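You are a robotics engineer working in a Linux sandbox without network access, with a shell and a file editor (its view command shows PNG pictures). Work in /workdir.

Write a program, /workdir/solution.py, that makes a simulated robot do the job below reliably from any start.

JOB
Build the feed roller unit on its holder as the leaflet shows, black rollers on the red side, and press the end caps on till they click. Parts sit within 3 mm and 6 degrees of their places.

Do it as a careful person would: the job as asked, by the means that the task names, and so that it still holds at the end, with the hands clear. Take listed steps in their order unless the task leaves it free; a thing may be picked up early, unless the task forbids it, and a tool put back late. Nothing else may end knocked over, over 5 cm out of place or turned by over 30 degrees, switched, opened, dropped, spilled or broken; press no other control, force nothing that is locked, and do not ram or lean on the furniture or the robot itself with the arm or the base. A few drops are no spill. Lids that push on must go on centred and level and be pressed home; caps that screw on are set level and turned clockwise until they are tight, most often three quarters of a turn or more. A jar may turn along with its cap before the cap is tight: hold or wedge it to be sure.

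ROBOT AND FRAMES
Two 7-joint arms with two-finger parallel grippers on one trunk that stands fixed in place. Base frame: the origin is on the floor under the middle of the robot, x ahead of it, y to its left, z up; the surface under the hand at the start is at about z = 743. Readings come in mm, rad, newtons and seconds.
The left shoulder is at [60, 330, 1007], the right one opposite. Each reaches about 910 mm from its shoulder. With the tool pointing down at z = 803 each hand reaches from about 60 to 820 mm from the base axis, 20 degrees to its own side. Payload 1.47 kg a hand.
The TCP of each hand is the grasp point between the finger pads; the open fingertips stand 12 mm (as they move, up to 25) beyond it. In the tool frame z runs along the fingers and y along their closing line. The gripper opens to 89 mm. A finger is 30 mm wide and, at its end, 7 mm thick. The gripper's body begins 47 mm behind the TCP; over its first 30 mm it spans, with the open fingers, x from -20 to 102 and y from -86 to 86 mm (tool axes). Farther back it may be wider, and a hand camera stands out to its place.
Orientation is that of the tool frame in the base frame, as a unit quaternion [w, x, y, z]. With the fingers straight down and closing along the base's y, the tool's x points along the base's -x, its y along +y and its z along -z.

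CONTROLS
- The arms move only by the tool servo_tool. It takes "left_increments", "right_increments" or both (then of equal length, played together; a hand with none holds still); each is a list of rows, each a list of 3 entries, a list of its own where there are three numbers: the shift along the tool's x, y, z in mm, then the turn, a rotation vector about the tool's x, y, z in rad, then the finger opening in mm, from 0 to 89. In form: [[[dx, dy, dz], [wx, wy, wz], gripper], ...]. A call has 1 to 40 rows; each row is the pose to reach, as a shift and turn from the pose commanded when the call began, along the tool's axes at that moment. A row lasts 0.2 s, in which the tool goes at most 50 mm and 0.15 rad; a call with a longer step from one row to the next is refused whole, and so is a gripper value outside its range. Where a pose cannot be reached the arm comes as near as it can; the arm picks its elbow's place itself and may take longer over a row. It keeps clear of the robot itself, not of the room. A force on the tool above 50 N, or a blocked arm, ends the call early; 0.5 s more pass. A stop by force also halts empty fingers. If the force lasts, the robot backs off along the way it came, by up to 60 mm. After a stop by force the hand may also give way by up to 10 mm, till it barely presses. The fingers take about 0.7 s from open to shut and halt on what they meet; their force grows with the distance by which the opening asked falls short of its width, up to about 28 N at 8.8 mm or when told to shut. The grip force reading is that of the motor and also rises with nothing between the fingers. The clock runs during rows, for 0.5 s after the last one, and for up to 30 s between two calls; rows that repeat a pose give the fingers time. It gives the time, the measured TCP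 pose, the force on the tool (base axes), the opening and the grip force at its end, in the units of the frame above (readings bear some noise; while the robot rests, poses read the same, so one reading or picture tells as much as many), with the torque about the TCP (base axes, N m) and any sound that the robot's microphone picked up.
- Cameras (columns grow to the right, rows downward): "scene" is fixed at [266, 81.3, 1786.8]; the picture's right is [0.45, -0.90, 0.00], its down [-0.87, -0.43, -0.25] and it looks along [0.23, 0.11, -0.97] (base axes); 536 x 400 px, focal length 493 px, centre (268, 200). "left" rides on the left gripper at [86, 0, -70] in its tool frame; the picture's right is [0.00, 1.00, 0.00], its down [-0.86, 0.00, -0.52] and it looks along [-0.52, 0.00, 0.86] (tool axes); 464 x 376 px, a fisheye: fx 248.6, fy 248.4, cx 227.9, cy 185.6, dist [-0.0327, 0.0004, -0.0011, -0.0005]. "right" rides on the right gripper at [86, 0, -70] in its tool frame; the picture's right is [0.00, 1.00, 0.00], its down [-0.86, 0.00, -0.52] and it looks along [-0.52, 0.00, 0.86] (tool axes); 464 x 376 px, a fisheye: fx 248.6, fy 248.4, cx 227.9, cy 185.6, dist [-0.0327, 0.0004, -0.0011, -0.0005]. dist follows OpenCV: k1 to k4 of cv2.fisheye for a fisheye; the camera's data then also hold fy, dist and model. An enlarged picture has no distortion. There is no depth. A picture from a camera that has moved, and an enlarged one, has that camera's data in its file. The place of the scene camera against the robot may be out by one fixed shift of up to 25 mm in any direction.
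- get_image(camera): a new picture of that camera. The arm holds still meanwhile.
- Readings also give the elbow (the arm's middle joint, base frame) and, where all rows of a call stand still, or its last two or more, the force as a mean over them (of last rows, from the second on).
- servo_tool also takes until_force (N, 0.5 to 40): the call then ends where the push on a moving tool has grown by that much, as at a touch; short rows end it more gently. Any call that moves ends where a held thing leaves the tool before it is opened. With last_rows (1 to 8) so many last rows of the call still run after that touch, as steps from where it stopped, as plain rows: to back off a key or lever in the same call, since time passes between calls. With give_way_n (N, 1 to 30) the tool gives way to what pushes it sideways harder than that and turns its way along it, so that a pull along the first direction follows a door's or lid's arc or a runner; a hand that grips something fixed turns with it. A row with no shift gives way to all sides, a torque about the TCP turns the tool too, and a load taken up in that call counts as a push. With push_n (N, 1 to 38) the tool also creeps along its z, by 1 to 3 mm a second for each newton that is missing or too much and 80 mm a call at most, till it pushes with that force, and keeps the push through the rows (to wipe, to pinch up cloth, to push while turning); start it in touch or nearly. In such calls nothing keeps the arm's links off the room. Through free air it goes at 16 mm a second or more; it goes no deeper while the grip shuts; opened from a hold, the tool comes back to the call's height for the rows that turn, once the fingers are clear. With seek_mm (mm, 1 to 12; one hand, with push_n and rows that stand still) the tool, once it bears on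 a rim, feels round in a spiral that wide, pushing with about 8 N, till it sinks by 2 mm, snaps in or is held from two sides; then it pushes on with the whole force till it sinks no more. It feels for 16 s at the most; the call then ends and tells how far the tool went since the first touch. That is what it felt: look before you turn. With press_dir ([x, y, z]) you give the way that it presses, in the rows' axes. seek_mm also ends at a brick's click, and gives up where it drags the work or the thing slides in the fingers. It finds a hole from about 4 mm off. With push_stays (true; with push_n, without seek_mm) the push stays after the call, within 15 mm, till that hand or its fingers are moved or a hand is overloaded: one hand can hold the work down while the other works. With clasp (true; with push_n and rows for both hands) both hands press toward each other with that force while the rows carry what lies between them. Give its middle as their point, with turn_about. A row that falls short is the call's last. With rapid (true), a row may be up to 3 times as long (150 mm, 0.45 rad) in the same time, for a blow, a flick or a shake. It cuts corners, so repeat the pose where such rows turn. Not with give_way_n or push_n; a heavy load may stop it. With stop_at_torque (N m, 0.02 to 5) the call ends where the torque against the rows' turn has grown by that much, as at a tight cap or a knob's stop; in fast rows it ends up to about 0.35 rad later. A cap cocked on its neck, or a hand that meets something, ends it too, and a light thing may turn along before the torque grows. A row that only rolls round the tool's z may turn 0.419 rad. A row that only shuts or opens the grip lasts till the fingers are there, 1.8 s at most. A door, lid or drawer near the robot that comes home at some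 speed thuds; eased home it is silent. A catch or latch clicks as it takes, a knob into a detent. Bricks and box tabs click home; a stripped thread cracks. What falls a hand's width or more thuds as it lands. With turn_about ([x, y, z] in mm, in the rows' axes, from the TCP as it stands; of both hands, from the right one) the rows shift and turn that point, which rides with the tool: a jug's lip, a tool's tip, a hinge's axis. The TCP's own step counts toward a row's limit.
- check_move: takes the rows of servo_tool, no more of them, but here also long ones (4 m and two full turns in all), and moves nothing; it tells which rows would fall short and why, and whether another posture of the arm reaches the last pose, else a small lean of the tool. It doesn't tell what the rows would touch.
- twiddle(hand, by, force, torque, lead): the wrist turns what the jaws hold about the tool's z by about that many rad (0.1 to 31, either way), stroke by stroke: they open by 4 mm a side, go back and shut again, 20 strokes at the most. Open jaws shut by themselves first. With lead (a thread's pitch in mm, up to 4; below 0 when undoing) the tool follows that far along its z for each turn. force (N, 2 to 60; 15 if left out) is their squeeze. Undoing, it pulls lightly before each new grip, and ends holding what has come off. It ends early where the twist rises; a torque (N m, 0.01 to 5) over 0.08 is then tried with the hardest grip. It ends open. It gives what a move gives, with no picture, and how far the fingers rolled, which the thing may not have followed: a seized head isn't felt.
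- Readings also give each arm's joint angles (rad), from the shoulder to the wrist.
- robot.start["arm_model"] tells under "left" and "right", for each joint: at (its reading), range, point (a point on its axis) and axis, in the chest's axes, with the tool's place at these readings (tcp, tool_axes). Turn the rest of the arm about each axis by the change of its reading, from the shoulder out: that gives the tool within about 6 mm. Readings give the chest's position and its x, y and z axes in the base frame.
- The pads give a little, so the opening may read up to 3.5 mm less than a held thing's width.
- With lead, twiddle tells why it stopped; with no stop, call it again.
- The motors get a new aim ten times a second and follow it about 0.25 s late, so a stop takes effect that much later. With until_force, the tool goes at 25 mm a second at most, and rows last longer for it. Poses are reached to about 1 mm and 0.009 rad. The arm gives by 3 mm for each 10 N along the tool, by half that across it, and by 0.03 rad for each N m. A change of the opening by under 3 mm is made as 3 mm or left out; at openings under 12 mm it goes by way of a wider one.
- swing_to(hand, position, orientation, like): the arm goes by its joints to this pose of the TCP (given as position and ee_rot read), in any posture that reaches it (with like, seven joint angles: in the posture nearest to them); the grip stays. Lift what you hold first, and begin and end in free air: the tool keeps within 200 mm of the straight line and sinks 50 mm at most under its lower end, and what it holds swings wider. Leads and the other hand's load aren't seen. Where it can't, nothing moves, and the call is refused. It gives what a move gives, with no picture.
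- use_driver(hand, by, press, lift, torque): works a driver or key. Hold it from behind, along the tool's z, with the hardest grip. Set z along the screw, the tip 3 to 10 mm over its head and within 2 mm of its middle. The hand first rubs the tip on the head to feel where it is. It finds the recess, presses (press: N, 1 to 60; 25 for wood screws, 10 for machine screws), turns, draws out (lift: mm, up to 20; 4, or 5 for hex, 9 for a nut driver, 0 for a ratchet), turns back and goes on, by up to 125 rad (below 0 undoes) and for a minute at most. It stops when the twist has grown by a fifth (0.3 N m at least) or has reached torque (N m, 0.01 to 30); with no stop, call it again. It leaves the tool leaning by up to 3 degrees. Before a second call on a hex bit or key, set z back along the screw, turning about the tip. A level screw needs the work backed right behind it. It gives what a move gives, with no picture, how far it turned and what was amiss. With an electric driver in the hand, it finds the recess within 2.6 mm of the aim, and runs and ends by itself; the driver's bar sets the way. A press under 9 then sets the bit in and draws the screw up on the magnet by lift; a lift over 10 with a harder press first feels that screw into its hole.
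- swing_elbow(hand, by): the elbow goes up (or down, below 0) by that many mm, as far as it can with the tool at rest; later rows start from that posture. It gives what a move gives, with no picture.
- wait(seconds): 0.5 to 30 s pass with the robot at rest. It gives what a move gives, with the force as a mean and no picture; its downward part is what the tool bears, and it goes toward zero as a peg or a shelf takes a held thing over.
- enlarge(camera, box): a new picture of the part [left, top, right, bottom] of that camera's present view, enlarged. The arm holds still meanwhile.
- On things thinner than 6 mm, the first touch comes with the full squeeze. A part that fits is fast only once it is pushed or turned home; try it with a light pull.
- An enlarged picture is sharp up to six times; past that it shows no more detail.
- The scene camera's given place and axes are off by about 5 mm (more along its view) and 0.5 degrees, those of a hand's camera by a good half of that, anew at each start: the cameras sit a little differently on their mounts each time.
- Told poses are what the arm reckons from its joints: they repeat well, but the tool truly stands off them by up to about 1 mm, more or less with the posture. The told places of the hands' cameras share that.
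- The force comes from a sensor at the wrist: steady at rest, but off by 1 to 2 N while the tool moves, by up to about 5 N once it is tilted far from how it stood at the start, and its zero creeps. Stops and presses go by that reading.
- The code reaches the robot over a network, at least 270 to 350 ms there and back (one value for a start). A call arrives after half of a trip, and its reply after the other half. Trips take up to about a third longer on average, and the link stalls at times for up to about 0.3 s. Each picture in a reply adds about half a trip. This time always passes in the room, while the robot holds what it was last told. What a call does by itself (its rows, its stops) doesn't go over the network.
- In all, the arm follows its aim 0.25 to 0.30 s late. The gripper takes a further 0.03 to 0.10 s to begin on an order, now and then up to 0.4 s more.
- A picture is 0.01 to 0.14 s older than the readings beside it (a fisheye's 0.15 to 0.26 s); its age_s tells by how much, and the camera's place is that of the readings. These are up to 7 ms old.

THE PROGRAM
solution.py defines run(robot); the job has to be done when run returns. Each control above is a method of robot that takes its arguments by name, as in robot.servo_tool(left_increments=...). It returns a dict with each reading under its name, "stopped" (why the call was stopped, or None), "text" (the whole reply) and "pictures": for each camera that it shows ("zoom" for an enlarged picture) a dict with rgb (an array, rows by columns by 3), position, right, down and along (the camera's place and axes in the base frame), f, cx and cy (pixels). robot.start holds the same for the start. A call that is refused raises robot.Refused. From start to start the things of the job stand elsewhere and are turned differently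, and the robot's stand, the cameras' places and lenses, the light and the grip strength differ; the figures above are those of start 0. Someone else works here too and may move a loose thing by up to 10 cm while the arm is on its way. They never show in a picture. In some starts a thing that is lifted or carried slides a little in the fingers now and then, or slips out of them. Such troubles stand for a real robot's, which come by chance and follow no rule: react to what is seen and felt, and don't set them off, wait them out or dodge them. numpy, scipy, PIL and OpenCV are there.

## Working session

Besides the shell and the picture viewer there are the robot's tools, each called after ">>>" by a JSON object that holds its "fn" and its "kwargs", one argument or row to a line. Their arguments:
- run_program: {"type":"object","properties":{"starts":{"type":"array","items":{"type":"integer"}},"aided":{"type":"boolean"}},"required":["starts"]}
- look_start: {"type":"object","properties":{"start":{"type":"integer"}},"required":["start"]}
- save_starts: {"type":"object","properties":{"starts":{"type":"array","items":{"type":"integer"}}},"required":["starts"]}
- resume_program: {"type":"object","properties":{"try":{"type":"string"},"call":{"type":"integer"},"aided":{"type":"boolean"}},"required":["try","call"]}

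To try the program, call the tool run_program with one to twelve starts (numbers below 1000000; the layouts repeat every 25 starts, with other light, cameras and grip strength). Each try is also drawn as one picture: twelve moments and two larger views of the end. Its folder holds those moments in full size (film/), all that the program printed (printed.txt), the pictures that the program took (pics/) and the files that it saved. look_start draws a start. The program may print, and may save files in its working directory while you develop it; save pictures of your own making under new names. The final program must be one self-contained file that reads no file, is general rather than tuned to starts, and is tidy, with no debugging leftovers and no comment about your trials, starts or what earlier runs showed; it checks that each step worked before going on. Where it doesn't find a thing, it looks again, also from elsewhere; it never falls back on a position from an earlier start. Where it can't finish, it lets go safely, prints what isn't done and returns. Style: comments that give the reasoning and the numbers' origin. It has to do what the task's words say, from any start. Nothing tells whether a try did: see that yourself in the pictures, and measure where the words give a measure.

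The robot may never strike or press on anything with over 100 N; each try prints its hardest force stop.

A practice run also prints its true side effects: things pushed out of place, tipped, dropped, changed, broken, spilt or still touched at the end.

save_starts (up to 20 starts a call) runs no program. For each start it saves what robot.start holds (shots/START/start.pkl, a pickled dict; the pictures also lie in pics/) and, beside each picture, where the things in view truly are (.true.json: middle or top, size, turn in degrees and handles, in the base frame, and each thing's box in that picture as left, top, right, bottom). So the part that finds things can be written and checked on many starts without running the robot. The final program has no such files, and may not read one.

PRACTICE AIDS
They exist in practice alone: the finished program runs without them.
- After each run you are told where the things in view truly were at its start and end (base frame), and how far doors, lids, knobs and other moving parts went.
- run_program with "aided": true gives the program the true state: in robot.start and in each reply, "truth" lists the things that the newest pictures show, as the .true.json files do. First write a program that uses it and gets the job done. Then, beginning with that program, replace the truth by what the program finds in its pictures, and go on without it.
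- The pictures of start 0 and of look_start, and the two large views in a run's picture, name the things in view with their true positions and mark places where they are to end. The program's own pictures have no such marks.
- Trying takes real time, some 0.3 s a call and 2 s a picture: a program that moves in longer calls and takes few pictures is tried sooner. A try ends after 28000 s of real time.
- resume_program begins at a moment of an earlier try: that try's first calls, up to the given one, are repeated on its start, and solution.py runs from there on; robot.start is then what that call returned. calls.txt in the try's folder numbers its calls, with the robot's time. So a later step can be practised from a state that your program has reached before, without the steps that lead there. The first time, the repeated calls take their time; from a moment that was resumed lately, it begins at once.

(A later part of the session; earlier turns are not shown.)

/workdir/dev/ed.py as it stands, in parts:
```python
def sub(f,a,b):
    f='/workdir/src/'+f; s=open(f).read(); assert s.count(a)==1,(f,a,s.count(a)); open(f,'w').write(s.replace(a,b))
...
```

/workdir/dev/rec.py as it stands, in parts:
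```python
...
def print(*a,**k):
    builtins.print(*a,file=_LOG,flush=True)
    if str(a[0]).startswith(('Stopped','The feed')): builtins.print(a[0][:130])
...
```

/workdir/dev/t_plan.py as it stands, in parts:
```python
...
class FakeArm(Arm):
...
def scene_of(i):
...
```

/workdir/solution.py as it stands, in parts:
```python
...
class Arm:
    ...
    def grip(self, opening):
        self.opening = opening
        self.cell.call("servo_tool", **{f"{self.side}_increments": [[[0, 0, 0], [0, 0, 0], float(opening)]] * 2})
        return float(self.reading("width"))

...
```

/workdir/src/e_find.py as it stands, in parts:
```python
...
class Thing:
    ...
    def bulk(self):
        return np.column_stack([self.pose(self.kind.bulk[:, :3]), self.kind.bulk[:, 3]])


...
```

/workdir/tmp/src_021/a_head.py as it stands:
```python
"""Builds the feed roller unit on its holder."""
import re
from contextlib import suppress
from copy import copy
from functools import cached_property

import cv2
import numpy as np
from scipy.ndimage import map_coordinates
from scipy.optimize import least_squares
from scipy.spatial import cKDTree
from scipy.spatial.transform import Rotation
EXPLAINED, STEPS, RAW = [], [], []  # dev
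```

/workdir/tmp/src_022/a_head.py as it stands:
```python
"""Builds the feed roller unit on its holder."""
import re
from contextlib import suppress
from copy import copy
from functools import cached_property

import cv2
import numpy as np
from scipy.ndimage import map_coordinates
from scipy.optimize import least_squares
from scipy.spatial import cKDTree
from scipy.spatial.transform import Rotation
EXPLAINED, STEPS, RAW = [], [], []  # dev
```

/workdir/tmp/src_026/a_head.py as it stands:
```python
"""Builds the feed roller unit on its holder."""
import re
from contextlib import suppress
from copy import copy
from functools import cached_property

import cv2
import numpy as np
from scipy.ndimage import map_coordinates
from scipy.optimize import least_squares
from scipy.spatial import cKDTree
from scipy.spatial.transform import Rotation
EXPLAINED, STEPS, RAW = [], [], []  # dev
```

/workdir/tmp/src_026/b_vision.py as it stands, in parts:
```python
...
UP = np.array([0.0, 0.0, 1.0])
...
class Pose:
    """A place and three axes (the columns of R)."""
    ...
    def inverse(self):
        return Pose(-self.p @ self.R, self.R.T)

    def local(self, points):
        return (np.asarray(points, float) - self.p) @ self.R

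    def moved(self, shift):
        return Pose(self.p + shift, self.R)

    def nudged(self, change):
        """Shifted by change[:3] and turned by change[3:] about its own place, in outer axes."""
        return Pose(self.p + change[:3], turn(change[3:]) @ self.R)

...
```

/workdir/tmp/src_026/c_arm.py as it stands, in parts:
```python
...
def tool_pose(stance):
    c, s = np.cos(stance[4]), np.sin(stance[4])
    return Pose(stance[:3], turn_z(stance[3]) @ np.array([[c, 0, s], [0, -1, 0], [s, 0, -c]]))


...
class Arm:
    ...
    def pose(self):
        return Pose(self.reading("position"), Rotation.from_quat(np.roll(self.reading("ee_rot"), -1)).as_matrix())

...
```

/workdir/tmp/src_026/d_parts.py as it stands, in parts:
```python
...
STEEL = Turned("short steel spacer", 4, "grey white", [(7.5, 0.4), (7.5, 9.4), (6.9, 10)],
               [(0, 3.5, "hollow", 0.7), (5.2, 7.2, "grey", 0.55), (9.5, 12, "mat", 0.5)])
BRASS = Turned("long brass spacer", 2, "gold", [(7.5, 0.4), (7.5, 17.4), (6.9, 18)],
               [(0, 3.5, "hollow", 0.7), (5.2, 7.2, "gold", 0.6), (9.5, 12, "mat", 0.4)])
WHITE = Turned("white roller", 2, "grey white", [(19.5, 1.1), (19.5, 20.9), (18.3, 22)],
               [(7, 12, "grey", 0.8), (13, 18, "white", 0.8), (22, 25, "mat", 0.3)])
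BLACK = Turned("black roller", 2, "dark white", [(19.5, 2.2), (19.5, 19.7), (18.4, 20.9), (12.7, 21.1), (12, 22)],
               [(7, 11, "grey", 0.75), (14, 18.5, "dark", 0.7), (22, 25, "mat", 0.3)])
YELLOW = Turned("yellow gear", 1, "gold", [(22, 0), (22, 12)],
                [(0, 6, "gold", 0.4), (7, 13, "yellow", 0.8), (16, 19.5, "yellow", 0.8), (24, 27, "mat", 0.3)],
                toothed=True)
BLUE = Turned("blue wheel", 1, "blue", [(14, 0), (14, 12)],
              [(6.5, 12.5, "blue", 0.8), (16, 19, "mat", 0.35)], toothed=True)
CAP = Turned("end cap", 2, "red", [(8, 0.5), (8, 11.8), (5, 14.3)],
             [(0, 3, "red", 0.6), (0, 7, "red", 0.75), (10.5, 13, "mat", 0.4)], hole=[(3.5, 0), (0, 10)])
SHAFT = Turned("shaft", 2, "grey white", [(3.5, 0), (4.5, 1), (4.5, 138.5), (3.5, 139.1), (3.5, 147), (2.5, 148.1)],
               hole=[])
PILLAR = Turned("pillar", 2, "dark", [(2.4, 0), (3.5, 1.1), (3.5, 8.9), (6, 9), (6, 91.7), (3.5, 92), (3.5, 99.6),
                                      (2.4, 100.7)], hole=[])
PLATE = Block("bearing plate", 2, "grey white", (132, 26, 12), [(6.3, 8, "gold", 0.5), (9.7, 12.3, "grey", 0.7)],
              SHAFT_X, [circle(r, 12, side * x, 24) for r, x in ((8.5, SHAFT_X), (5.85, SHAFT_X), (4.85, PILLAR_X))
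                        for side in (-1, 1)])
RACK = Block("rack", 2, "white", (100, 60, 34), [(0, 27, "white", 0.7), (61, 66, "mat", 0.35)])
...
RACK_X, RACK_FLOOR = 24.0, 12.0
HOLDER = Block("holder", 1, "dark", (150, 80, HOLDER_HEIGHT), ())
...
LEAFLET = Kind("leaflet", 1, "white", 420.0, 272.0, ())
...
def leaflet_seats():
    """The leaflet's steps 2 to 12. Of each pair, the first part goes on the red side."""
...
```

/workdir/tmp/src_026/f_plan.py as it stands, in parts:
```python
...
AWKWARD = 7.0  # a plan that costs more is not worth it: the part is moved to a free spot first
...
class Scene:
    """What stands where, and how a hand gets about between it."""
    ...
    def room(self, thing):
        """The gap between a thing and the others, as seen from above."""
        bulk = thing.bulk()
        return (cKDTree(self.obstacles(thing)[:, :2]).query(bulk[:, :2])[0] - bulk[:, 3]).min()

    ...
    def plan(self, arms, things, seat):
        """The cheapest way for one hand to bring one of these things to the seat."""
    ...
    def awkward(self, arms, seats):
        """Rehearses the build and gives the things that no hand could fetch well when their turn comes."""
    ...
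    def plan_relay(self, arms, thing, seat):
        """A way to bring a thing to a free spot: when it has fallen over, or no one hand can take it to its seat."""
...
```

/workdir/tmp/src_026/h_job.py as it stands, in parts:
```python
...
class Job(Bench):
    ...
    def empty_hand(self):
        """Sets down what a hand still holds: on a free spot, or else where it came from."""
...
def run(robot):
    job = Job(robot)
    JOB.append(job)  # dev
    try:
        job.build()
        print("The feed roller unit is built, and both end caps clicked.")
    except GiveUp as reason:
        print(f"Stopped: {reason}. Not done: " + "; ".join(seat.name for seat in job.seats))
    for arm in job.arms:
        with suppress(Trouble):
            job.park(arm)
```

```bash
cd /workdir/dev && cat > t_mix.py <<'E'
from t_plan import *
from multiprocessing import Pool
ALL=[scene_of(i) for i in range(25)]
def gap(t,others):
    b=t.bulk(); return min(cKDTree(o.bulk()[:,:2]).query(b[:,:2])[0].min()-(1e3 if np.all(np.abs(o.pose.local(t.pose.p)[:2])<[o.kind.length/2,o.kind.width/2]) and o.kind is not LEAFLET else 0) for o in others)
def make(seed):
    rng=np.random.default_rng(seed); S0,_=ALL[rng.integers(25)]; H=S0.holder.nudged(np.r_[rng.normal(0,15,2),0,0,0,rng.normal(0,0.04)])
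    S=Scene(); S.table=S0.table; S.holder=H; arms=[FakeArm('left',H),FakeArm('right',H)]
    S1=ALL[rng.integers(25)][0]
    S.fixed=[Thing(HOLDER,H.moved(-26*UP)),Thing(LEAFLET,H*S1.holder.inverse()*S1.fixed[1].pose)]
    for k in (RACK,PLATE,WHITE,BLACK,YELLOW,BLUE,BRASS,STEEL,CAP):
        src={BLUE:WHITE,CAP:STEEL}.get(k,k)
        for n in range(k.count):
            while True:
                Sx=ALL[rng.integers(25)][0]; c=[t for t in Sx.loose if t.kind is src]; c=c[n] if k is RACK else c[rng.integers(len(c))]
                t=Thing(k,(H*Sx.holder.inverse()*c.pose).nudged(np.r_[rng.normal(0,15,2),0,0,0,rng.normal(0,0.08)]))
                if min(np.linalg.norm(t.pose.p[:2]-a.shoulder[:2]) for a in arms)<830 and t.pose.p[0]>255 and gap(t,S.loose or S.fixed[:1])>GAP and gap(t,S.fixed[:1])>(15 if k is RACK else 1) and gap(t,S.fixed[1:])>LG and S.fixed[1].pose.local(t.pose.p)[1]>-60: break
            S.loose.append(t)
            if k is RACK:
                s=np.sign(t.pose.R[:,0]@(t.pose.p-H.p))
                S.loose+=[Thing(SHAFT,Pose(t.pose([s*RACK_X,0,12]))),Thing(PILLAR,Pose(t.pose([-s*RACK_X,0,12])))]
    return S,arms
def sim(seed):
    S,arms=make(seed); seats=leaflet_seats(); n=0; worst=0
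    def relay(t,seat):
        r=S.plan_relay(arms,t,seat)
        if np.isfinite(r.cost): t.pose=tool_pose(r.leave.stance)*r.hold.pose
        return np.isfinite(r.cost)
    for t in S.awkward(arms,seats): n+=relay(t,seats[0])
    for seat in seats:
        for moves in range(4):
            stock=S.stock(seat.kind); p=S.plan(arms,stock,seat); ok=np.isfinite(p.cost)
            if ok and (moves or seat.kind.is_rod or p.cost<AWKWARD+3): break
            if moves==3 or not any(relay(t,seat) for t in ([p.thing] if ok else stock)): break
            n+=1+100*seat.kind.is_rod
        if not ok:
            t=stock[0]; return seed,'FAIL',seat.name,S.holder.p[:2].round(),S.holder.local(t.pose.p)[:2].round(),'room',round(S.room(t)),'far',[round(np.linalg.norm(t.pose.p[:2]-a.shoulder[:2])) for a in arms]
        worst=max(worst,p.cost); S.loose.remove(p.thing); S.fixed.append(Thing(seat.kind,seat.pose(S.holder)))
    return seed,'ok',int(n),round(float(worst),1)
if __name__=='__main__':
    g=[gap(t,[o for o in S.loose if o is not t and not o.kind.is_rod]) for S,_ in ALL for t in S.loose if not t.kind.is_rod]
    l=[gap(t,S.fixed[1:]) for S,_ in ALL for t in S.loose if not t.kind.is_rod]
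    h=[(round(gap(t,S.fixed[:1])),t.kind.name[-8:]) for S,_ in ALL for t in S.loose if not t.kind.is_rod]
    print(np.sort(g)[:14],np.sort(l)[:6],sorted(h)[:22]); GAP=min(g)-1; LG=min(l)-1
    with Pool(2) as p:
        for r in p.imap(sim,range(int(sys.argv[1]),int(sys.argv[2]))):
            if r[1]!='ok' or r[2]>=100: print(*r,flush=True)
    print('done')
E
time timeout 560 python3 t_mix.py 0 100
```

```text
[16.27 16.27 18.37 18.37 18.59 18.59 19.18 19.18 19.97 19.97 20.39 20.39 23.34 23.34] [19.63 22.14 22.8  24.75 26.71 27.07] [(0, 'k roller'), (1, 'e roller'), (1, 'l spacer'), (2, 'l spacer'), (3, 'l spacer'), (3, 'rack'), (4, 'e roller'), (4, 'k roller'), (4, 'l spacer'), (4, 'ng plate'), (5, 'e roller'), (5, 'k roller'), (6, 'l spacer'), (7, 'l spacer'), (7, 'rack'), (8, 'k roller'), (8, 'k roller'), (8, 'l spacer'), (8, 'rack'), (8, 's spacer'), (9, 'rack'), (11, 'k roller')]
12 FAIL step 7: black roller on the red side [688. -36.] [ 237. -136.] room 17 far [779, 932]
26 FAIL step 12: end cap on the plain side [438.  76.] [42. 40.] room 1 far [397, 555]
real	9m20.008s
user	0m0.834s
sys	0m0.042s
```

```bash
cd /workdir/dev && pkill -f t_mix.py; python3 - <<'E'
s=open('t_mix.py').read()
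s=s.replace("np.all(np.abs(o.pose.local(t.pose.p)[:2])<[o.kind.length/2,o.kind.width/2]) and o.kind is not LEAFLET","isinstance(o.kind,Block) and np.all(np.abs(o.pose.local(b[:,:3])[:,:2])<[o.kind.length/2,o.kind.width/2],1).any() or (o.kind is HOLDER and np.all(np.abs(o.pose.local(b[:,:3])[:,:2])<[97,12],1).any())")
s=s.replace("(15 if k is RACK else 1)","(3 if k is RACK else 0.5)").replace("def make(seed):","GAP,LG=16,19\ndef make(seed):")
s=s[:s.index("    g=[gap(")]+'''    with Pool(2) as p:
        for r in p.imap_unordered(sim,eval(sys.argv[1])): print(*r,flush=True)
'''
open('t_mix.py','w').write(s)
E
python3 t_mix.py "range(160)" > ../tmp/mix.txt 2>&1; wc -l ../tmp/mix.txt; awk '$2!="ok" || $3>=100' ../tmp/mix.txt
```

```text
Still running in the background as job /tmp/bash_jobs.1000/622dba9b871b (pid 10661).
```

```bash
cd /workdir; wc -l tmp/mix.txt; awk '$2!="ok" || $3>=100' tmp/mix.txt; awk '$2=="ok"{print $3}' tmp/mix.txt | sort -n | uniq -c | tr '\n' ';'; awk '$2=="ok" && $4>14' tmp/mix.txt
```

```text
127 tmp/mix.txt
12 FAIL step 7: black roller on the red side [688. -36.] [ 237. -136.] room 17 far [779, 932]
     58 0;     39 1;     20 2;      9 3;
```

```bash
cd /workdir/dev && cat > q.py <<'E'
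from t_mix import *
S,arms=make(12); t=min(S.stock(BLACK),key=lambda t:np.linalg.norm(S.holder.local(t.pose.p)[:2]-[237,-136]))
print(t.pose.p,[(o.kind.name,o.pose.p[:2].round(),round(gap(t,[o]))) for o in S.loose+S.fixed if o is not t and gap(t,[o])<90])
for o in S.loose+S.fixed:
    if o is not t and gap(t,[o])<90:
        T=copy(S); T.loose=[x for x in S.loose if x is not o]; T.fixed=[x for x in S.fixed if x is not o]
        print('without',o.kind.name,T.plan_relay(arms,t,None).cost)
E
python3 q.py;  wc -l ../tmp/mix.txt; awk '$2!="ok" || $3>=100' ../tmp/mix.txt
```

```text
[827.72 199.05 746.  ] [('rack', array([761., 196.]), 17), ('shaft', array([757., 220.]), 54), ('pillar', array([765., 173.]), 49)]
without rack inf
without shaft inf
without pillar inf
128 ../tmp/mix.txt
12 FAIL step 7: black roller on the red side [688. -36.] [ 237. -136.] room 17 far [779, 932]
```

```bash
kill -- -$(cat /tmp/bash_jobs.1000/622dba9b871b/pid) 2>/dev/null; cd /workdir/dev && wc -l ../tmp/mix.txt && python3 - <<'E'
from ed import *
sub('a_head.py','"""Builds the feed roller unit on its holder."""','''"""Builds the feed roller unit on its holder.

Both hand cameras are first calibrated on the holder, whose red label marks the red side, and then
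survey the mat. For each of the leaflet's steps a planner picks the part, the arm and the grip. The
hand measures the part before it takes it, and again in its fingers, sights the shaft's tip or the
hole, feels the part on, and looks whether it sits. Each end cap is pressed till its click is heard.
A part that has been moved or has slipped out is looked for, stood up if need be, and taken again.

Lengths are in mm, angles in rad and forces in N.
"""''')
sub('h_job.py','''    except GiveUp as reason:
        print(f"Stopped: {reason}. Not done: " + "; ".join(seat.name for seat in job.seats))
''','''    except Exception as reason:  # whatever ends the job, no part may be left in a hand or over the work
        print(f"Stopped: {reason}. Not done: " + "; ".join(seat.name for seat in job.seats))
        with suppress(Trouble):
            job.empty_hand()
''')
sub('h_job.py','# whatever ends the job, no part may be left in a hand or over the work','# whatever ends the job, the hands have to end empty and clear of the work')
E
cd /workdir && ./build.sh && cp solution.py tmp/final_027.py && rm -rf tmp/src_027 && cp -r src tmp/src_027 && diff tmp/final_026.py solution.py; tail -16 solution.py
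```

```text
129 ../tmp/mix.txt
long lines [] lines 1995
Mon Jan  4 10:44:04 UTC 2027
1c1,10
< """Builds the feed roller unit on its holder."""
---
> """Builds the feed roller unit on its holder.
> 
> Both hand cameras are first calibrated on the holder, whose red label marks the red side, and then
> survey the mat. For each of the leaflet's steps a planner picks the part, the arm and the grip. The
> hand measures the part before it takes it, and again in its fingers, sights the shaft's tip or the
> hole, feels the part on, and looks whether it sits. Each end cap is pressed till its click is heard.
> A part that has been moved or has slipped out is looked for, stood up if need be, and taken again.
> 
> Lengths are in mm, angles in rad and forces in N.
> """
772c781
<     greenish = (green > 1.1 * red) & (green ** 2 > 1.3 * red * blue) & (green < 250)
---
>     greenish = (green > red) & (blue > 0.6 * green) & (green ** 2 > 1.3 * red * blue) & (green < 250)
1980c1989
<     except GiveUp as reason:
---
>     except Exception as reason:  # whatever ends the job, the hands have to end empty and clear of the work
1981a1991,1992
>         with suppress(Trouble):
>             job.empty_hand()
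                    raise GiveUp("the cap does not click")
            self.seats.pop(0)


def run(robot):
    job = Job(robot)
    try:
        job.build()
        print("The feed roller unit is built, and both end caps clicked.")
    except Exception as reason:  # whatever ends the job, the hands have to end empty and clear of the work
        print(f"Stopped: {reason}. Not done: " + "; ".join(seat.name for seat in job.seats))
        with suppress(Trouble):
            job.empty_hand()
    for arm in job.arms:
        with suppress(Trouble):
            job.park(arm)
```

>>> {"fn": "run_program", "kwargs": {
  "starts": [300,301,302,303,304,305,306,307,308,309,310,311]
}}

```text
start 300: the program ran to its end; ended at 1143 s after 546 calls; force stops 0; side effects: none; picture: runs/032_start300/film.png
truly, at the start (base frame, mm): roller shaft middle [529.0, 275.0, 832.0], turned -95.0 degrees; black pillar middle [525.0, 227.0, 808.0], turned -95.0 degrees; bearing plate middle [330.0, 158.0, 751.0], turned -80.0 degrees; short steel spacer middle [542.0, 385.0, 750.0], turned 103.0 degrees; black rubber roller middle [379.0, 410.0, 756.0], turned -98.0 degrees; short steel spacer middle [675.0, 40.0, 750.0], turned 62.0 degrees; black rubber roller middle [623.0, 311.0, 756.0], turned 162.0 degrees; long brass spacer middle [449.0, 304.0, 754.0], turned 10.0 degrees; yellow drive gear middle [439.0, 179.0, 751.0], turned 46.0 degrees; roller shaft middle [649.0, -124.0, 832.0], turned -90.0 degrees; black pillar middle [650.0, -76.0, 808.0], turned -90.0 degrees; bearing plate middle [642.0, 189.0, 751.0], turned 133.0 degrees; short steel spacer middle [717.0, 74.0, 750.0], turned 19.0 degrees; white pinch roller middle [503.0, -21.0, 756.0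], turned -53.0 degrees; short steel spacer middle [553.0, -116.0, 750.0], turned -70.0 degrees; white pinch roller middle [670.0, -200.0, 756.0], turned -123.0 degrees
truly, at the end (base frame, mm): roller shaft middle [554.0, 111.0, 826.0], turned -165.0 degrees; black pillar middle [551.0, 145.0, 825.0], turned -170.0 degrees; bearing plate middle [556.0, 92.0, 777.0], turned -84.0 degrees; short steel spacer middle [554.0, 111.0, 788.0], turned 54.0 degrees; black rubber roller middle [554.0, 111.0, 804.0], turned -174.0 degrees; short steel spacer middle [554.0, 111.0, 860.0], turned -13.0 degrees; black rubber roller middle [554.0, 111.0, 844.0], turned 117.0 degrees; long brass spacer middle [554.0, 111.0, 824.0], turned -22.0 degrees; yellow drive gear middle [554.0, 111.0, 884.0], turned -14.0 degrees; roller shaft middle [558.0, 72.0, 826.0], turned -94.0 degrees; black pillar middle [561.0, 38.0, 825.0], turned -15.0 degrees; bearing plate middle [556.0, 91.0, 872.0], turned 96.0 degrees; short steel spacer middle [558.0, 72.0, 860.0], turned 18.0 degrees; white pinch roller middle [558.0, 72.0, 804.0], turned 7.0 degrees; short steel spacer middle [558.0, 72.0, 788.0], turned -48.0 degrees; white pinch roller middle [558.0, 72.0, 844.0], turned 27.0 degrees
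Trying again, since the fingers did not get hold of the short steel spacer.
The feed roller unit is built, and both end caps clicked.

start 301: the program ran to its end; ended at 1136 s after 553 calls; force stops 0; side effects: none; picture: runs/032_start301/film.png
truly, at the start (base frame, mm): roller shaft middle [514.0, 297.0, 823.0], turned -86.0 degrees; black pillar middle [517.0, 249.0, 799.0], turned -86.0 degrees; bearing plate middle [398.0, 239.0, 743.0], turned 115.0 degrees; short steel spacer middle [455.0, 385.0, 742.0], turned 113.0 degrees; black rubber roller middle [404.0, 365.0, 748.0], turned -81.0 degrees; short steel spacer middle [724.0, 75.0, 742.0], turned 55.0 degrees; black rubber roller middle [691.0, 343.0, 748.0], turned -23.0 degrees; long brass spacer middle [604.0, 266.0, 746.0], turned -122.0 degrees; yellow drive gear middle [660.0, 209.0, 743.0], turned 117.0 degrees; roller shaft middle [653.0, -148.0, 823.0], turned -90.0 degrees; black pillar middle [653.0, -100.0, 799.0], turned -90.0 degrees; bearing plate middle [501.0, -30.0, 743.0], turned 121.0 degrees; short steel spacer middle [649.0, 125.0, 742.0], turned 168.0 degrees; white pinch roller middle [493.0, 90.0, 748.0], turned -136.0 degrees; short steel spacer middle [517.0, 189.0, 742.0], turned 142.0 degrees; white pinch roller middle [460.0, -250.0, 748.0], turned 82.0 degrees
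truly, at the end (base frame, mm): roller shaft middle [577.0, 83.0, 817.0], turned -48.0 degrees; black pillar middle [572.0, 117.0, 816.0], turned -160.0 degrees; bearing plate middle [580.0, 63.0, 769.0], turned 99.0 degrees; short steel spacer middle [577.0, 83.0, 780.0], turned 70.0 degrees; black rubber roller middle [577.0, 83.0, 796.0], turned -142.0 degrees; short steel spacer middle [577.0, 83.0, 852.0], turned 84.0 degrees; black rubber roller middle [577.0, 83.0, 836.0], turned -69.0 degrees; long brass spacer middle [584.0, 44.0, 816.0], turned -150.0 degrees; yellow drive gear middle [577.0, 83.0, 876.0], turned 88.0 degrees; roller shaft middle [584.0, 44.0, 817.0], turned -92.0 degrees; black pillar middle [589.0, 10.0, 816.0], turned -15.0 degrees; bearing plate middle [581.0, 63.0, 864.0], turned 99.0 degrees; short steel spacer middle [584.0, 44.0, 780.0], turned 117.0 degrees; white pinch roller middle [584.0, 44.0, 836.0], turned 104.0 degrees; short steel spacer middle [584.0, 44.0, 852.0], turned 38.0 degrees; white pinch roller middle [584.0, 44.0, 796.0], turned 142.0 degrees
The feed roller unit is built, and both end caps clicked.

start 302: the program ran to its end; ended at 1128 s after 560 calls; force stops 0; side effects: none; picture: runs/032_start302/film.png
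truly, at the start (base frame, mm): roller shaft middle [811.0, 18.0, 817.0], turned -97.0 degrees; black pillar middle [805.0, -29.0, 793.0], turned -97.0 degrees; bearing plate middle [521.0, -49.0, 737.0], turned -22.0 degrees; short steel spacer middle [711.0, 65.0, 736.0], turned -66.0 degrees; black rubber roller middle [586.0, 93.0, 742.0], turned 92.0 degrees; short steel spacer middle [465.0, -124.0, 736.0], turned 141.0 degrees; black rubber roller middle [651.0, 174.0, 742.0], turned -178.0 degrees; long brass spacer middle [557.0, 42.0, 740.0], turned -36.0 degrees; yellow drive gear middle [650.0, 64.0, 737.0], turned -76.0 degrees; roller shaft middle [712.0, -265.0, 817.0], turned -70.0 degrees; black pillar middle [696.0, -219.0, 793.0], turned -70.0 degrees; bearing plate middle [537.0, -172.0, 737.0], turned 56.0 degrees; short steel spacer middle [747.0, -412.0, 736.0], turned 7.0 degrees; white pinch roller middle [435.0, -265.0, 742.0], turned -91.0 degrees; short steel spacer middle [730.0, -8.0, 736.0], turned -16.0 degrees; white pinch roller middle [599.0, -282.0, 742.0], turned 92.0 degrees
truly, at the end (base frame, mm): roller shaft middle [679.0, -115.0, 811.0], turned -64.0 degrees; black pillar middle [677.0, -149.0, 810.0], turned -38.0 degrees; bearing plate middle [680.0, -95.0, 858.0], turned 86.0 degrees; short steel spacer middle [679.0, -115.0, 846.0], turned -82.0 degrees; black rubber roller middle [682.0, -75.0, 790.0], turned 131.0 degrees; short steel spacer middle [682.0, -75.0, 774.0], turned 161.0 degrees; black rubber roller middle [682.0, -75.0, 830.0], turned 139.0 degrees; long brass spacer middle [679.0, -115.0, 810.0], turned -22.0 degrees; yellow drive gear middle [682.0, -75.0, 870.0], turned -91.0 degrees; roller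 shaft middle [682.0, -75.0, 811.0], turned 7.0 degrees; black pillar middle [684.0, -41.0, 810.0], turned -10.0 degrees; bearing plate middle [680.0, -95.0, 763.0], turned 86.0 degrees; short steel spacer middle [682.0, -75.0, 846.0], turned 68.0 degrees; white pinch roller middle [679.0, -115.0, 790.0], turned -75.0 degrees; short steel spacer middle [679.0, -115.0, 774.0], turned -70.0 degrees; white pinch roller middle [679.0, -115.0, 830.0], turned -177.0 degrees
Trying again, since the black roller is not where it was.
The feed roller unit is built, and both end caps clicked.

start 303: the program ran to its end; ended at 1145 s after 548 calls; force stops 0; side effects: none; picture: runs/032_start303/film.png
truly, at the start (base frame, mm): roller shaft middle [609.0, 364.0, 818.0], turned -47.0 degrees; black pillar middle [642.0, 329.0, 795.0], turned -47.0 degrees; bearing plate middle [505.0, 205.0, 738.0], turned -133.0 degrees; short steel spacer middle [789.0, -33.0, 737.0], turned 33.0 degrees; black rubber roller middle [672.0, 123.0, 743.0], turned -22.0 degrees; short steel spacer middle [765.0, 218.0, 737.0], turned -160.0 degrees; black rubber roller middle [651.0, 189.0, 743.0], turned 17.0 degrees; long brass spacer middle [546.0, 78.0, 741.0], turned 81.0 degrees; yellow drive gear middle [529.0, 448.0, 738.0], turned -42.0 degrees; roller shaft middle [679.0, -112.0, 818.0], turned -80.0 degrees; black pillar middle [671.0, -65.0, 795.0], turned -80.0 degrees; bearing plate middle [463.0, 30.0, 738.0], turned -111.0 degrees; short steel spacer middle [713.0, -3.0, 737.0], turned -83.0 degrees; white pinch roller middle [681.0, -183.0, 743.0], turned 31.0 degrees; short steel spacer middle [365.0, 146.0, 737.0], turned 97.0 degrees; white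 pinch roller middle [593.0, -223.0, 743.0], turned 15.0 degrees
truly, at the end (base frame, mm): roller shaft middle [595.0, 118.0, 813.0], turned -47.0 degrees; black pillar middle [590.0, 152.0, 812.0], turned -122.0 degrees; bearing plate middle [598.0, 99.0, 764.0], turned 99.0 degrees; short steel spacer middle [602.0, 79.0, 847.0], turned 17.0 degrees; black rubber roller middle [595.0, 119.0, 831.0], turned -80.0 degrees; short steel spacer middle [602.0, 79.0, 775.0], turned -159.0 degrees; black rubber roller middle [595.0, 118.0, 791.0], turned -86.0 degrees; long brass spacer middle [595.0, 118.0, 811.0], turned 37.0 degrees; yellow drive gear middle [595.0, 119.0, 871.0], turned -87.0 degrees; roller shaft middle [602.0, 79.0, 812.0], turned -92.0 degrees; black pillar middle [607.0, 46.0, 812.0], turned -6.0 degrees; bearing plate middle [599.0, 99.0, 859.0], turned -81.0 degrees; short steel spacer middle [595.0, 119.0, 847.0], turned -21.0 degrees; white pinch roller middle [602.0, 79.0, 831.0], turned 47.0 degrees; short steel spacer middle [595.0, 118.0, 775.0], turned 94.0 degrees; white pinch roller middle [602.0, 79.0, 791.0], turned 62.0 degrees
The feed roller unit is built, and both end caps clicked.

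start 304: the program ran to its end; ended at 1233 s after 654 calls; force stops 0; side effects: none; picture: runs/032_start304/film.png
truly, at the start (base frame, mm): roller shaft middle [778.0, -112.0, 835.0], turned -105.0 degrees; black pillar middle [766.0, -159.0, 811.0], turned -105.0 degrees; bearing plate middle [533.0, -132.0, 754.0], turned -92.0 degrees; short steel spacer middle [571.0, -196.0, 753.0], turned -143.0 degrees; black rubber roller middle [574.0, 24.0, 759.0], turned 172.0 degrees; short steel spacer middle [707.0, 80.0, 753.0], turned -61.0 degrees; black rubber roller middle [610.0, -119.0, 759.0], turned 5.0 degrees; long brass spacer middle [820.0, -31.0, 757.0], turned 112.0 degrees; yellow drive gear middle [595.0, 95.0, 754.0], turned -159.0 degrees; roller shaft middle [695.0, -427.0, 835.0], turned -111.0 degrees; black pillar middle [712.0, -382.0, 811.0], turned -111.0 degrees; bearing plate middle [463.0, -346.0, 754.0], turned 67.0 degrees; short steel spacer middle [747.0, -205.0, 753.0], turned -101.0 degrees; white pinch roller middle [719.0, -263.0, 759.0], turned 178.0 degrees; short steel spacer middle [688.0, -315.0, 753.0], turned 147.0 degrees; white pinch roller middle [457.0, -474.0, 759.0], turned -67.0 degrees
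truly, at the end (base frame, mm): roller shaft middle [660.0, -212.0, 829.0], turned -117.0 degrees; black pillar middle [651.0, -245.0, 828.0], turned 167.0 degrees; bearing plate middle [665.0, -192.0, 875.0], turned -105.0 degrees; short steel spacer middle [670.0, -173.0, 863.0], turned 113.0 degrees; black rubber roller middle [670.0, -173.0, 807.0], turned 129.0 degrees; short steel spacer middle [660.0, -212.0, 863.0], turned -91.0 degrees; black rubber roller middle [670.0, -173.0, 847.0], turned 67.0 degrees; long brass spacer middle [660.0, -212.0, 827.0], turned 112.0 degrees; yellow drive gear middle [670.0, -173.0, 887.0], turned -174.0 degrees; roller shaft middle [670.0, -173.0, 829.0], turned -139.0 degrees; black pillar middle [679.0, -140.0, 828.0], turned -24.0 degrees; bearing plate middle [665.0, -192.0, 780.0], turned 75.0 degrees; short steel spacer middle [670.0, -173.0, 791.0], turned 71.0 degrees; white pinch roller middle [660.0, -212.0, 847.0], turned -91.0 degrees; short steel spacer middle [660.0, -212.0, 791.0], turned 99.0 degrees; white pinch roller middle [660.0, -212.0, 807.0], turned -21.0 degrees
Trying again, since the black roller is not where it was.
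Trying again, since the right hand was stopped on its way (stopped in row 12 (right hand): the held thing left the tool; the commanded pose is now the measured one).
Trying again, since the right hand was stopped on its way (stopped in row 4 (right hand): the held thing left the tool; the commanded pose is now the measured one).
The feed roller unit is built, and both end caps clicked.

start 305: the program ran to its end; ended at 1233 s after 603 calls; force stops 0; side effects: none; picture: runs/032_start305/film.png
truly, at the start (base frame, mm): roller shaft middle [720.0, 151.0, 818.0], turned -110.0 degrees; black pillar middle [704.0, 106.0, 794.0], turned -110.0 degrees; bearing plate middle [560.0, -264.0, 737.0], turned -25.0 degrees; short steel spacer middle [782.0, -93.0, 736.0], turned 61.0 degrees; black rubber roller middle [568.0, 134.0, 742.0], turned -64.0 degrees; short steel spacer middle [567.0, -202.0, 736.0], turned 40.0 degrees; black rubber roller middle [494.0, 106.0, 742.0], turned 44.0 degrees; long brass spacer middle [591.0, 51.0, 740.0], turned 90.0 degrees; yellow drive gear middle [499.0, 10.0, 737.0], turned -68.0 degrees; roller shaft middle [676.0, -358.0, 818.0], turned -109.0 degrees; black pillar middle [692.0, -312.0, 794.0], turned -109.0 degrees; bearing plate middle [540.0, -106.0, 737.0], turned 99.0 degrees; short steel spacer middle [711.0, -431.0, 736.0], turned -121.0 degrees; white pinch roller middle [438.0, -210.0, 742.0], turned -140.0 degrees; short steel spacer middle [585.0, -327.0, 736.0], turned 2.0 degrees; white pinch roller middle [643.0, -431.0, 742.0], turned 46.0 degrees
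truly, at the end (base frame, mm): roller shaft middle [618.0, -128.0, 812.0], turned -149.0 degrees; black pillar middle [615.0, -162.0, 811.0], turned -64.0 degrees; bearing plate middle [619.0, -108.0, 763.0], turned 86.0 degrees; short steel spacer middle [618.0, -128.0, 846.0], turned 106.0 degrees; black rubber roller middle [621.0, -88.0, 830.0], turned -47.0 degrees; short steel spacer middle [621.0, -88.0, 846.0], turned 10.0 degrees; black rubber roller middle [621.0, -88.0, 790.0], turned 62.0 degrees; long brass spacer middle [618.0, -128.0, 810.0], turned 77.0 degrees; yellow drive gear middle [621.0, -88.0, 870.0], turned -68.0 degrees; roller shaft middle [621.0, -88.0, 812.0], turned -128.0 degrees; black pillar middle [623.0, -55.0, 811.0], turned -36.0 degrees; bearing plate middle [619.0, -108.0, 858.0], turned -94.0 degrees; short steel spacer middle [621.0, -88.0, 774.0], turned -28.0 degrees; white pinch roller middle [618.0, -128.0, 790.0], turned -110.0 degrees; short steel spacer middle [618.0, -128.0, 774.0], turned -121.0 degrees; white pinch roller middle [618.0, -128.0, 830.0], turned 91.0 degrees
Trying again, since the fingers did not get hold of the short steel spacer.
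The feed roller unit is built, and both end caps clicked.

start 306: the program ran to its end; ended at 1088 s after 534 calls; force stops 0; side effects: none; picture: runs/032_start306/film.png
truly, at the start (base frame, mm): roller shaft middle [700.0, 377.0, 823.0], turned -80.0 degrees; black pillar middle [708.0, 329.0, 799.0], turned -80.0 degrees; bearing plate middle [486.0, 194.0, 743.0], turned 3.0 degrees; short steel spacer middle [612.0, -74.0, 742.0], turned 93.0 degrees; black rubber roller middle [764.0, 442.0, 748.0], turned 68.0 degrees; short steel spacer middle [761.0, 120.0, 742.0], turned 100.0 degrees; black rubber roller middle [579.0, 370.0, 748.0], turned 5.0 degrees; long brass spacer middle [635.0, 441.0, 746.0], turned -34.0 degrees; yellow drive gear middle [746.0, 200.0, 743.0], turned -52.0 degrees; roller shaft middle [745.0, -55.0, 823.0], turned -72.0 degrees; black pillar middle [730.0, -9.0, 799.0], turned -72.0 degrees; bearing plate middle [482.0, 31.0, 743.0], turned -107.0 degrees; short steel spacer middle [606.0, -164.0, 742.0], turned 159.0 degrees; white pinch roller middle [692.0, 138.0, 748.0], turned 19.0 degrees; short steel spacer middle [533.0, -50.0, 742.0], turned -145.0 degrees; white pinch roller middle [843.0, -77.0, 748.0], turned -59.0 degrees
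truly, at the end (base frame, mm): roller shaft middle [622.0, 157.0, 817.0], turned -46.0 degrees; black pillar middle [614.0, 190.0, 816.0], turned -155.0 degrees; bearing plate middle [627.0, 138.0, 769.0], turned -76.0 degrees; short steel spacer middle [631.0, 118.0, 780.0], turned 128.0 degrees; black rubber roller middle [622.0, 157.0, 836.0], turned 23.0 degrees; short steel spacer middle [622.0, 157.0, 852.0], turned 85.0 degrees; black rubber roller middle [622.0, 157.0, 796.0], turned -54.0 degrees; long brass spacer middle [622.0, 157.0, 816.0], turned -69.0 degrees; yellow drive gear middle [622.0, 157.0, 876.0], turned -68.0 degrees; roller shaft middle [631.0, 118.0, 817.0], turned -66.0 degrees; black pillar middle [639.0, 86.0, 816.0], turned -116.0 degrees; bearing plate middle [627.0, 138.0, 864.0], turned -76.0 degrees; short steel spacer middle [631.0, 118.0, 852.0], turned 159.0 degrees; white pinch roller middle [631.0, 118.0, 796.0], turned 38.0 degrees; short steel spacer middle [622.0, 157.0, 780.0], turned -147.0 degrees; white pinch roller middle [631.0, 118.0, 836.0], turned 17.0 degrees
Trying again, since the white roller is not where it was.
The feed roller unit is built, and both end caps clicked.

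start 307: the program ran to its end; ended at 1134 s after 556 calls; force stops 0; side effects: none; picture: runs/032_start307/film.png
truly, at the start (base frame, mm): roller shaft middle [745.0, 242.0, 829.0], turned -87.0 degrees; black pillar middle [748.0, 194.0, 805.0], turned -87.0 degrees; bearing plate middle [768.0, 70.0, 748.0], turned 137.0 degrees; short steel spacer middle [543.0, -150.0, 747.0], turned -109.0 degrees; black rubber roller middle [669.0, 337.0, 753.0], turned -54.0 degrees; short steel spacer middle [569.0, 91.0, 747.0], turned 29.0 degrees; black rubber roller middle [611.0, 268.0, 753.0], turned -105.0 degrees; long brass spacer middle [496.0, 109.0, 751.0], turned -133.0 degrees; yellow drive gear middle [406.0, 333.0, 748.0], turned 170.0 degrees; roller shaft middle [719.0, -181.0, 829.0], turned -86.0 degrees; black pillar middle [716.0, -134.0, 805.0], turned -86.0 degrees; bearing plate middle [474.0, -18.0, 748.0], turned -76.0 degrees; short steel spacer middle [520.0, -14.0, 747.0], turned 29.0 degrees; white pinch roller middle [492.0, -177.0, 753.0], turned 135.0 degrees; short steel spacer middle [610.0, 186.0, 747.0], turned -144.0 degrees; white pinch roller middle [649.0, -76.0, 753.0], turned -85.0 degrees
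truly, at the end (base frame, mm): roller shaft middle [646.0, 82.0, 823.0], turned -100.0 degrees; black pillar middle [641.0, 116.0, 822.0], turned -161.0 degrees; bearing plate middle [649.0, 62.0, 869.0], turned 98.0 degrees; short steel spacer middle [646.0, 82.0, 857.0], turned -93.0 degrees; black rubber roller middle [646.0, 82.0, 841.0], turned -99.0 degrees; short steel spacer middle [651.0, 43.0, 857.0], turned -63.0 degrees; black rubber roller middle [646.0, 82.0, 801.0], turned -148.0 degrees; long brass spacer middle [646.0, 82.0, 821.0], turned -147.0 degrees; yellow drive gear middle [646.0, 82.0, 881.0], turned 140.0 degrees; roller shaft middle [652.0, 43.0, 823.0], turned -41.0 degrees; black pillar middle [656.0, 9.0, 822.0], turned -11.0 degrees; bearing plate middle [649.0, 63.0, 774.0], turned -82.0 degrees; short steel spacer middle [646.0, 82.0, 785.0], turned 36.0 degrees; white pinch roller middle [651.0, 43.0, 801.0], turned 90.0 degrees; short steel spacer middle [651.0, 43.0, 785.0], turned -138.0 degrees; white pinch roller middle [651.0, 43.0, 841.0], turned -101.0 degrees
The feed roller unit is built, and both end caps clicked.

start 308: the program ran to its end; ended at 1064 s after 542 calls; force stops 0; side effects: none; picture: runs/032_start308/film.png
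truly, at the start (base frame, mm): roller shaft middle [726.0, 48.0, 823.0], turned -96.0 degrees; black pillar middle [721.0, 0.0, 799.0], turned -96.0 degrees; bearing plate middle [605.0, 56.0, 743.0], turned 178.0 degrees; short steel spacer middle [558.0, 155.0, 742.0], turned -56.0 degrees; black rubber roller middle [696.0, -73.0, 748.0], turned -154.0 degrees; short steel spacer middle [653.0, -191.0, 742.0], turned 159.0 degrees; black rubber roller middle [463.0, -122.0, 748.0], turned 40.0 degrees; long brass spacer middle [468.0, -284.0, 746.0], turned 69.0 degrees; yellow drive gear middle [469.0, 122.0, 743.0], turned -180.0 degrees; roller shaft middle [626.0, -410.0, 823.0], turned -85.0 degrees; black pillar middle [622.0, -362.0, 799.0], turned -85.0 degrees; bearing plate middle [695.0, -244.0, 743.0], turned -93.0 degrees; short steel spacer middle [524.0, -99.0, 742.0], turned 155.0 degrees; white pinch roller middle [506.0, -213.0, 748.0], turned -25.0 degrees; short steel spacer middle [372.0, -394.0, 742.0], turned -7.0 degrees; white pinch roller middle [487.0, -432.0, 748.0], turned -14.0 degrees
truly, at the end (base frame, mm): roller shaft middle [579.0, -180.0, 817.0], turned -92.0 degrees; black pillar middle [572.0, -214.0, 816.0], turned -47.0 degrees; bearing plate middle [583.0, -160.0, 769.0], turned -101.0 degrees; short steel spacer middle [586.0, -141.0, 852.0], turned -56.0 degrees; black rubber roller middle [586.0, -141.0, 836.0], turned 145.0 degrees; short steel spacer middle [579.0, -180.0, 780.0], turned -153.0 degrees; black rubber roller middle [586.0, -141.0, 796.0], turned 51.0 degrees; long brass spacer middle [586.0, -141.0, 816.0], turned 98.0 degrees; yellow drive gear middle [586.0, -140.0, 876.0], turned 165.0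 degrees; roller shaft middle [586.0, -141.0, 817.0], turned -24.0 degrees; black pillar middle [593.0, -107.0, 816.0], turned 5.0 degrees; bearing plate middle [583.0, -160.0, 864.0], turned -101.0 degrees; short steel spacer middle [579.0, -180.0, 852.0], turned -159.0 degrees; white pinch roller middle [579.0, -180.0, 836.0], turned 65.0 degrees; short steel spacer middle [586.0, -141.0, 780.0], turned 51.0 degrees; white pinch roller middle [579.0, -180.0, 796.0], turned 105.0 degrees
The feed roller unit is built, and both end caps clicked.

start 309: the program ran to its end; ended at 1074 s after 540 calls; force stops 0; side effects: none; picture: runs/032_start309/film.png
truly, at the start (base frame, mm): roller shaft middle [535.0, 87.0, 826.0], turned -111.0 degrees; black pillar middle [518.0, 42.0, 802.0], turned -111.0 degrees; bearing plate middle [433.0, -36.0, 746.0], turned -107.0 degrees; short steel spacer middle [686.0, -278.0, 745.0], turned 102.0 degrees; black rubber roller middle [567.0, 160.0, 751.0], turned -170.0 degrees; short steel spacer middle [676.0, -13.0, 745.0], turned 162.0 degrees; black rubber roller middle [652.0, 128.0, 751.0], turned 156.0 degrees; long brass spacer middle [496.0, 158.0, 749.0], turned 44.0 degrees; yellow drive gear middle [684.0, -95.0, 746.0], turned 122.0 degrees; roller shaft middle [606.0, -312.0, 826.0], turned -95.0 degrees; black pillar middle [610.0, -264.0, 802.0], turned -95.0 degrees; bearing plate middle [464.0, -275.0, 746.0], turned -121.0 degrees; short steel spacer middle [610.0, -392.0, 745.0], turned -79.0 degrees; white pinch roller middle [559.0, -393.0, 751.0], turned 86.0 degrees; short steel spacer middle [530.0, -331.0, 745.0], turned -97.0 degrees; white pinch roller middle [364.0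, -198.0, 751.0], turned -121.0 degrees
truly, at the end (base frame, mm): roller shaft middle [560.0, -103.0, 820.0], turned -103.0 degrees; black pillar middle [557.0, -137.0, 819.0], turned -36.0 degrees; bearing plate middle [562.0, -83.0, 866.0], turned -95.0 degrees; short steel spacer middle [564.0, -63.0, 854.0], turned -124.0 degrees; black rubber roller middle [564.0, -64.0, 798.0], turned 85.0 degrees; short steel spacer middle [560.0, -103.0, 855.0], turned -153.0 degrees; black rubber roller middle [564.0, -63.0, 838.0], turned 110.0 degrees; long brass spacer middle [564.0, -64.0, 818.0], turned 30.0 degrees; yellow drive gear middle [564.0, -63.0, 878.0], turned 107.0 degrees; roller shaft middle [564.0, -64.0, 820.0], turned -129.0 degrees; black pillar middle [567.0, -30.0, 819.0], turned -20.0 degrees; bearing plate middle [562.0, -83.0, 772.0], turned -95.0 degrees; short steel spacer middle [560.0, -103.0, 783.0], turned -4.0 degrees; white pinch roller middle [560.0, -103.0, 839.0], turned 145.0 degrees; short steel spacer middle [564.0, -64.0, 783.0], turned -2.0 degrees; white pinch roller middle [560.0, -103.0, 799.0], turned -149.0 degrees
The feed roller unit is built, and both end caps clicked.

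start 310: the program ran to its end; ended at 1138 s after 586 calls; force stops 0; side effects: none; picture: runs/032_start310/film.png
truly, at the start (base frame, mm): roller shaft middle [726.0, 117.0, 827.0], turned -126.0 degrees; black pillar middle [698.0, 78.0, 804.0], turned -126.0 degrees; bearing plate middle [615.0, 169.0, 747.0], turned 102.0 degrees; short steel spacer middle [552.0, -112.0, 746.0], turned 7.0 degrees; black rubber roller middle [521.0, 180.0, 752.0], turned 169.0 degrees; short steel spacer middle [465.0, 26.0, 746.0], turned -26.0 degrees; black rubber roller middle [711.0, 277.0, 752.0], turned 108.0 degrees; long brass spacer middle [546.0, 11.0, 750.0], turned -113.0 degrees; yellow drive gear middle [541.0, 313.0, 747.0], turned -1.0 degrees; roller shaft middle [704.0, -250.0, 827.0], turned -97.0 degrees; black pillar middle [710.0, -202.0, 804.0], turned -97.0 degrees; bearing plate middle [500.0, -245.0, 747.0], turned -86.0 degrees; short steel spacer middle [588.0, 21.0, 746.0], turned 62.0 degrees; white pinch roller middle [638.0, -312.0, 752.0], turned 158.0 degrees; short steel spacer middle [435.0, -21.0, 746.0], turned 110.0 degrees; white pinch roller middle [441.0, -394.0, 752.0], turned 62.0 degrees
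truly, at the end (base frame, mm): roller shaft middle [632.0, -66.0, 821.0], turned -151.0 degrees; black pillar middle [630.0, -100.0, 821.0], turned -93.0 degrees; bearing plate middle [634.0, -46.0, 868.0], turned 85.0 degrees; short steel spacer middle [632.0, -66.0, 856.0], turned 82.0 degrees; black rubber roller middle [635.0, -26.0, 800.0], turned 137.0 degrees; short steel spacer middle [636.0, -26.0, 856.0], turned 5.0 degrees; black rubber roller middle [636.0, -26.0, 840.0], turned 63.0 degrees; long brass spacer middle [632.0, -66.0, 820.0], turned -86.0 degrees; yellow drive gear middle [636.0, -26.0, 880.0], turned -46.0 degrees; roller shaft middle [635.0, -26.0, 821.0], turned -129.0 degrees; black pillar middle [638.0, 8.0, 821.0], turned -37.0 degrees; bearing plate middle [634.0, -46.0, 773.0], turned -94.0 degrees; short steel spacer middle [632.0, -66.0, 784.0], turned 88.0 degrees; white pinch roller middle [632.0, -66.0, 840.0], turned -142.0 degrees; short steel spacer middle [635.0, -26.0, 784.0], turned 106.0 degrees; white pinch roller middle [632.0, -66.0, 800.0], turned 107.0 degrees
Trying again, since the pillar has slid too far in the fingers.
The feed roller unit is built, and both end caps clicked.

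start 311: the program ran to its end; ended at 1227 s after 624 calls; force stops 0; side effects: none; picture: runs/032_start311/film.png
truly, at the start (base frame, mm): roller shaft middle [736.0, 61.0, 827.0], turned -137.0 degrees; black pillar middle [701.0, 29.0, 804.0], turned -137.0 degrees; bearing plate middle [559.0, 35.0, 747.0], turned -13.0 degrees; short steel spacer middle [556.0, -128.0, 746.0], turned -95.0 degrees; black rubber roller middle [799.0, -155.0, 752.0], turned 37.0 degrees; short steel spacer middle [599.0, -46.0, 746.0], turned 7.0 degrees; black rubber roller middle [549.0, 102.0, 752.0], turned -29.0 degrees; long brass spacer middle [486.0, -144.0, 750.0], turned 108.0 degrees; yellow drive gear middle [677.0, 169.0, 747.0], turned -91.0 degrees; roller shaft middle [637.0, -373.0, 827.0], turned -101.0 degrees; black pillar middle [646.0, -326.0, 804.0], turned -101.0 degrees; bearing plate middle [502.0, -434.0, 747.0], turned -28.0 degrees; short steel spacer middle [589.0, -176.0, 746.0], turned 110.0 degrees; white pinch roller middle [776.0, -256.0, 752.0], turned 106.0 degrees; short steel spacer middle [713.0, -243.0, 746.0], turned 170.0 degrees; white pinch roller middle [531.0, -220.0, 752.0], turned -60.0 degrees
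truly, at the end (base frame, mm): roller shaft middle [653.0, -170.0, 822.0], turned -156.0 degrees; black pillar middle [644.0, -202.0, 821.0], turned -92.0 degrees; bearing plate middle [658.0, -150.0, 868.0], turned 75.0 degrees; short steel spacer middle [653.0, -170.0, 784.0], turned 116.0 degrees; black rubber roller middle [663.0, -131.0, 840.0], turned -24.0 degrees; short steel spacer middle [663.0, -131.0, 856.0], turned -26.0 degrees; black rubber roller middle [663.0, -131.0, 800.0], turned -89.0 degrees; long brass spacer middle [653.0, -169.0, 820.0], turned 110.0 degrees; yellow drive gear middle [664.0, -131.0, 880.0], turned -97.0 degrees; roller shaft middle [663.0, -131.0, 821.0], turned -139.0 degrees; black pillar middle [672.0, -98.0, 821.0], turned -41.0 degrees; bearing plate middle [658.0, -150.0, 773.0], turned 75.0 degrees; short steel spacer middle [653.0, -169.0, 856.0], turned -173.0 degrees; white pinch roller middle [653.0, -169.0, 840.0], turned 136.0 degrees; short steel spacer middle [663.0, -131.0, 784.0], turned -144.0 degrees; white pinch roller middle [653.0, -170.0, 800.0], turned -15.0 degrees
Trying again, since the right hand was stopped on its way (stopped in row 9 (right hand): the held thing left the tool; the commanded pose is now the measured one).
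Trying again, since the short steel spacer is not where it was.
Trying again, since the short steel spacer is not where it was.
Trying again, since the left hand was stopped on its way (stopped in row 6 (left hand): the held thing left the tool; the commanded pose is now the measured one).
Trying again, since the right hand was stopped on its way (stopped in row 12 (right hand): the held thing left the tool; the commanded pose is now the measured one).
The feed roller unit is built, and both end caps clicked.
```

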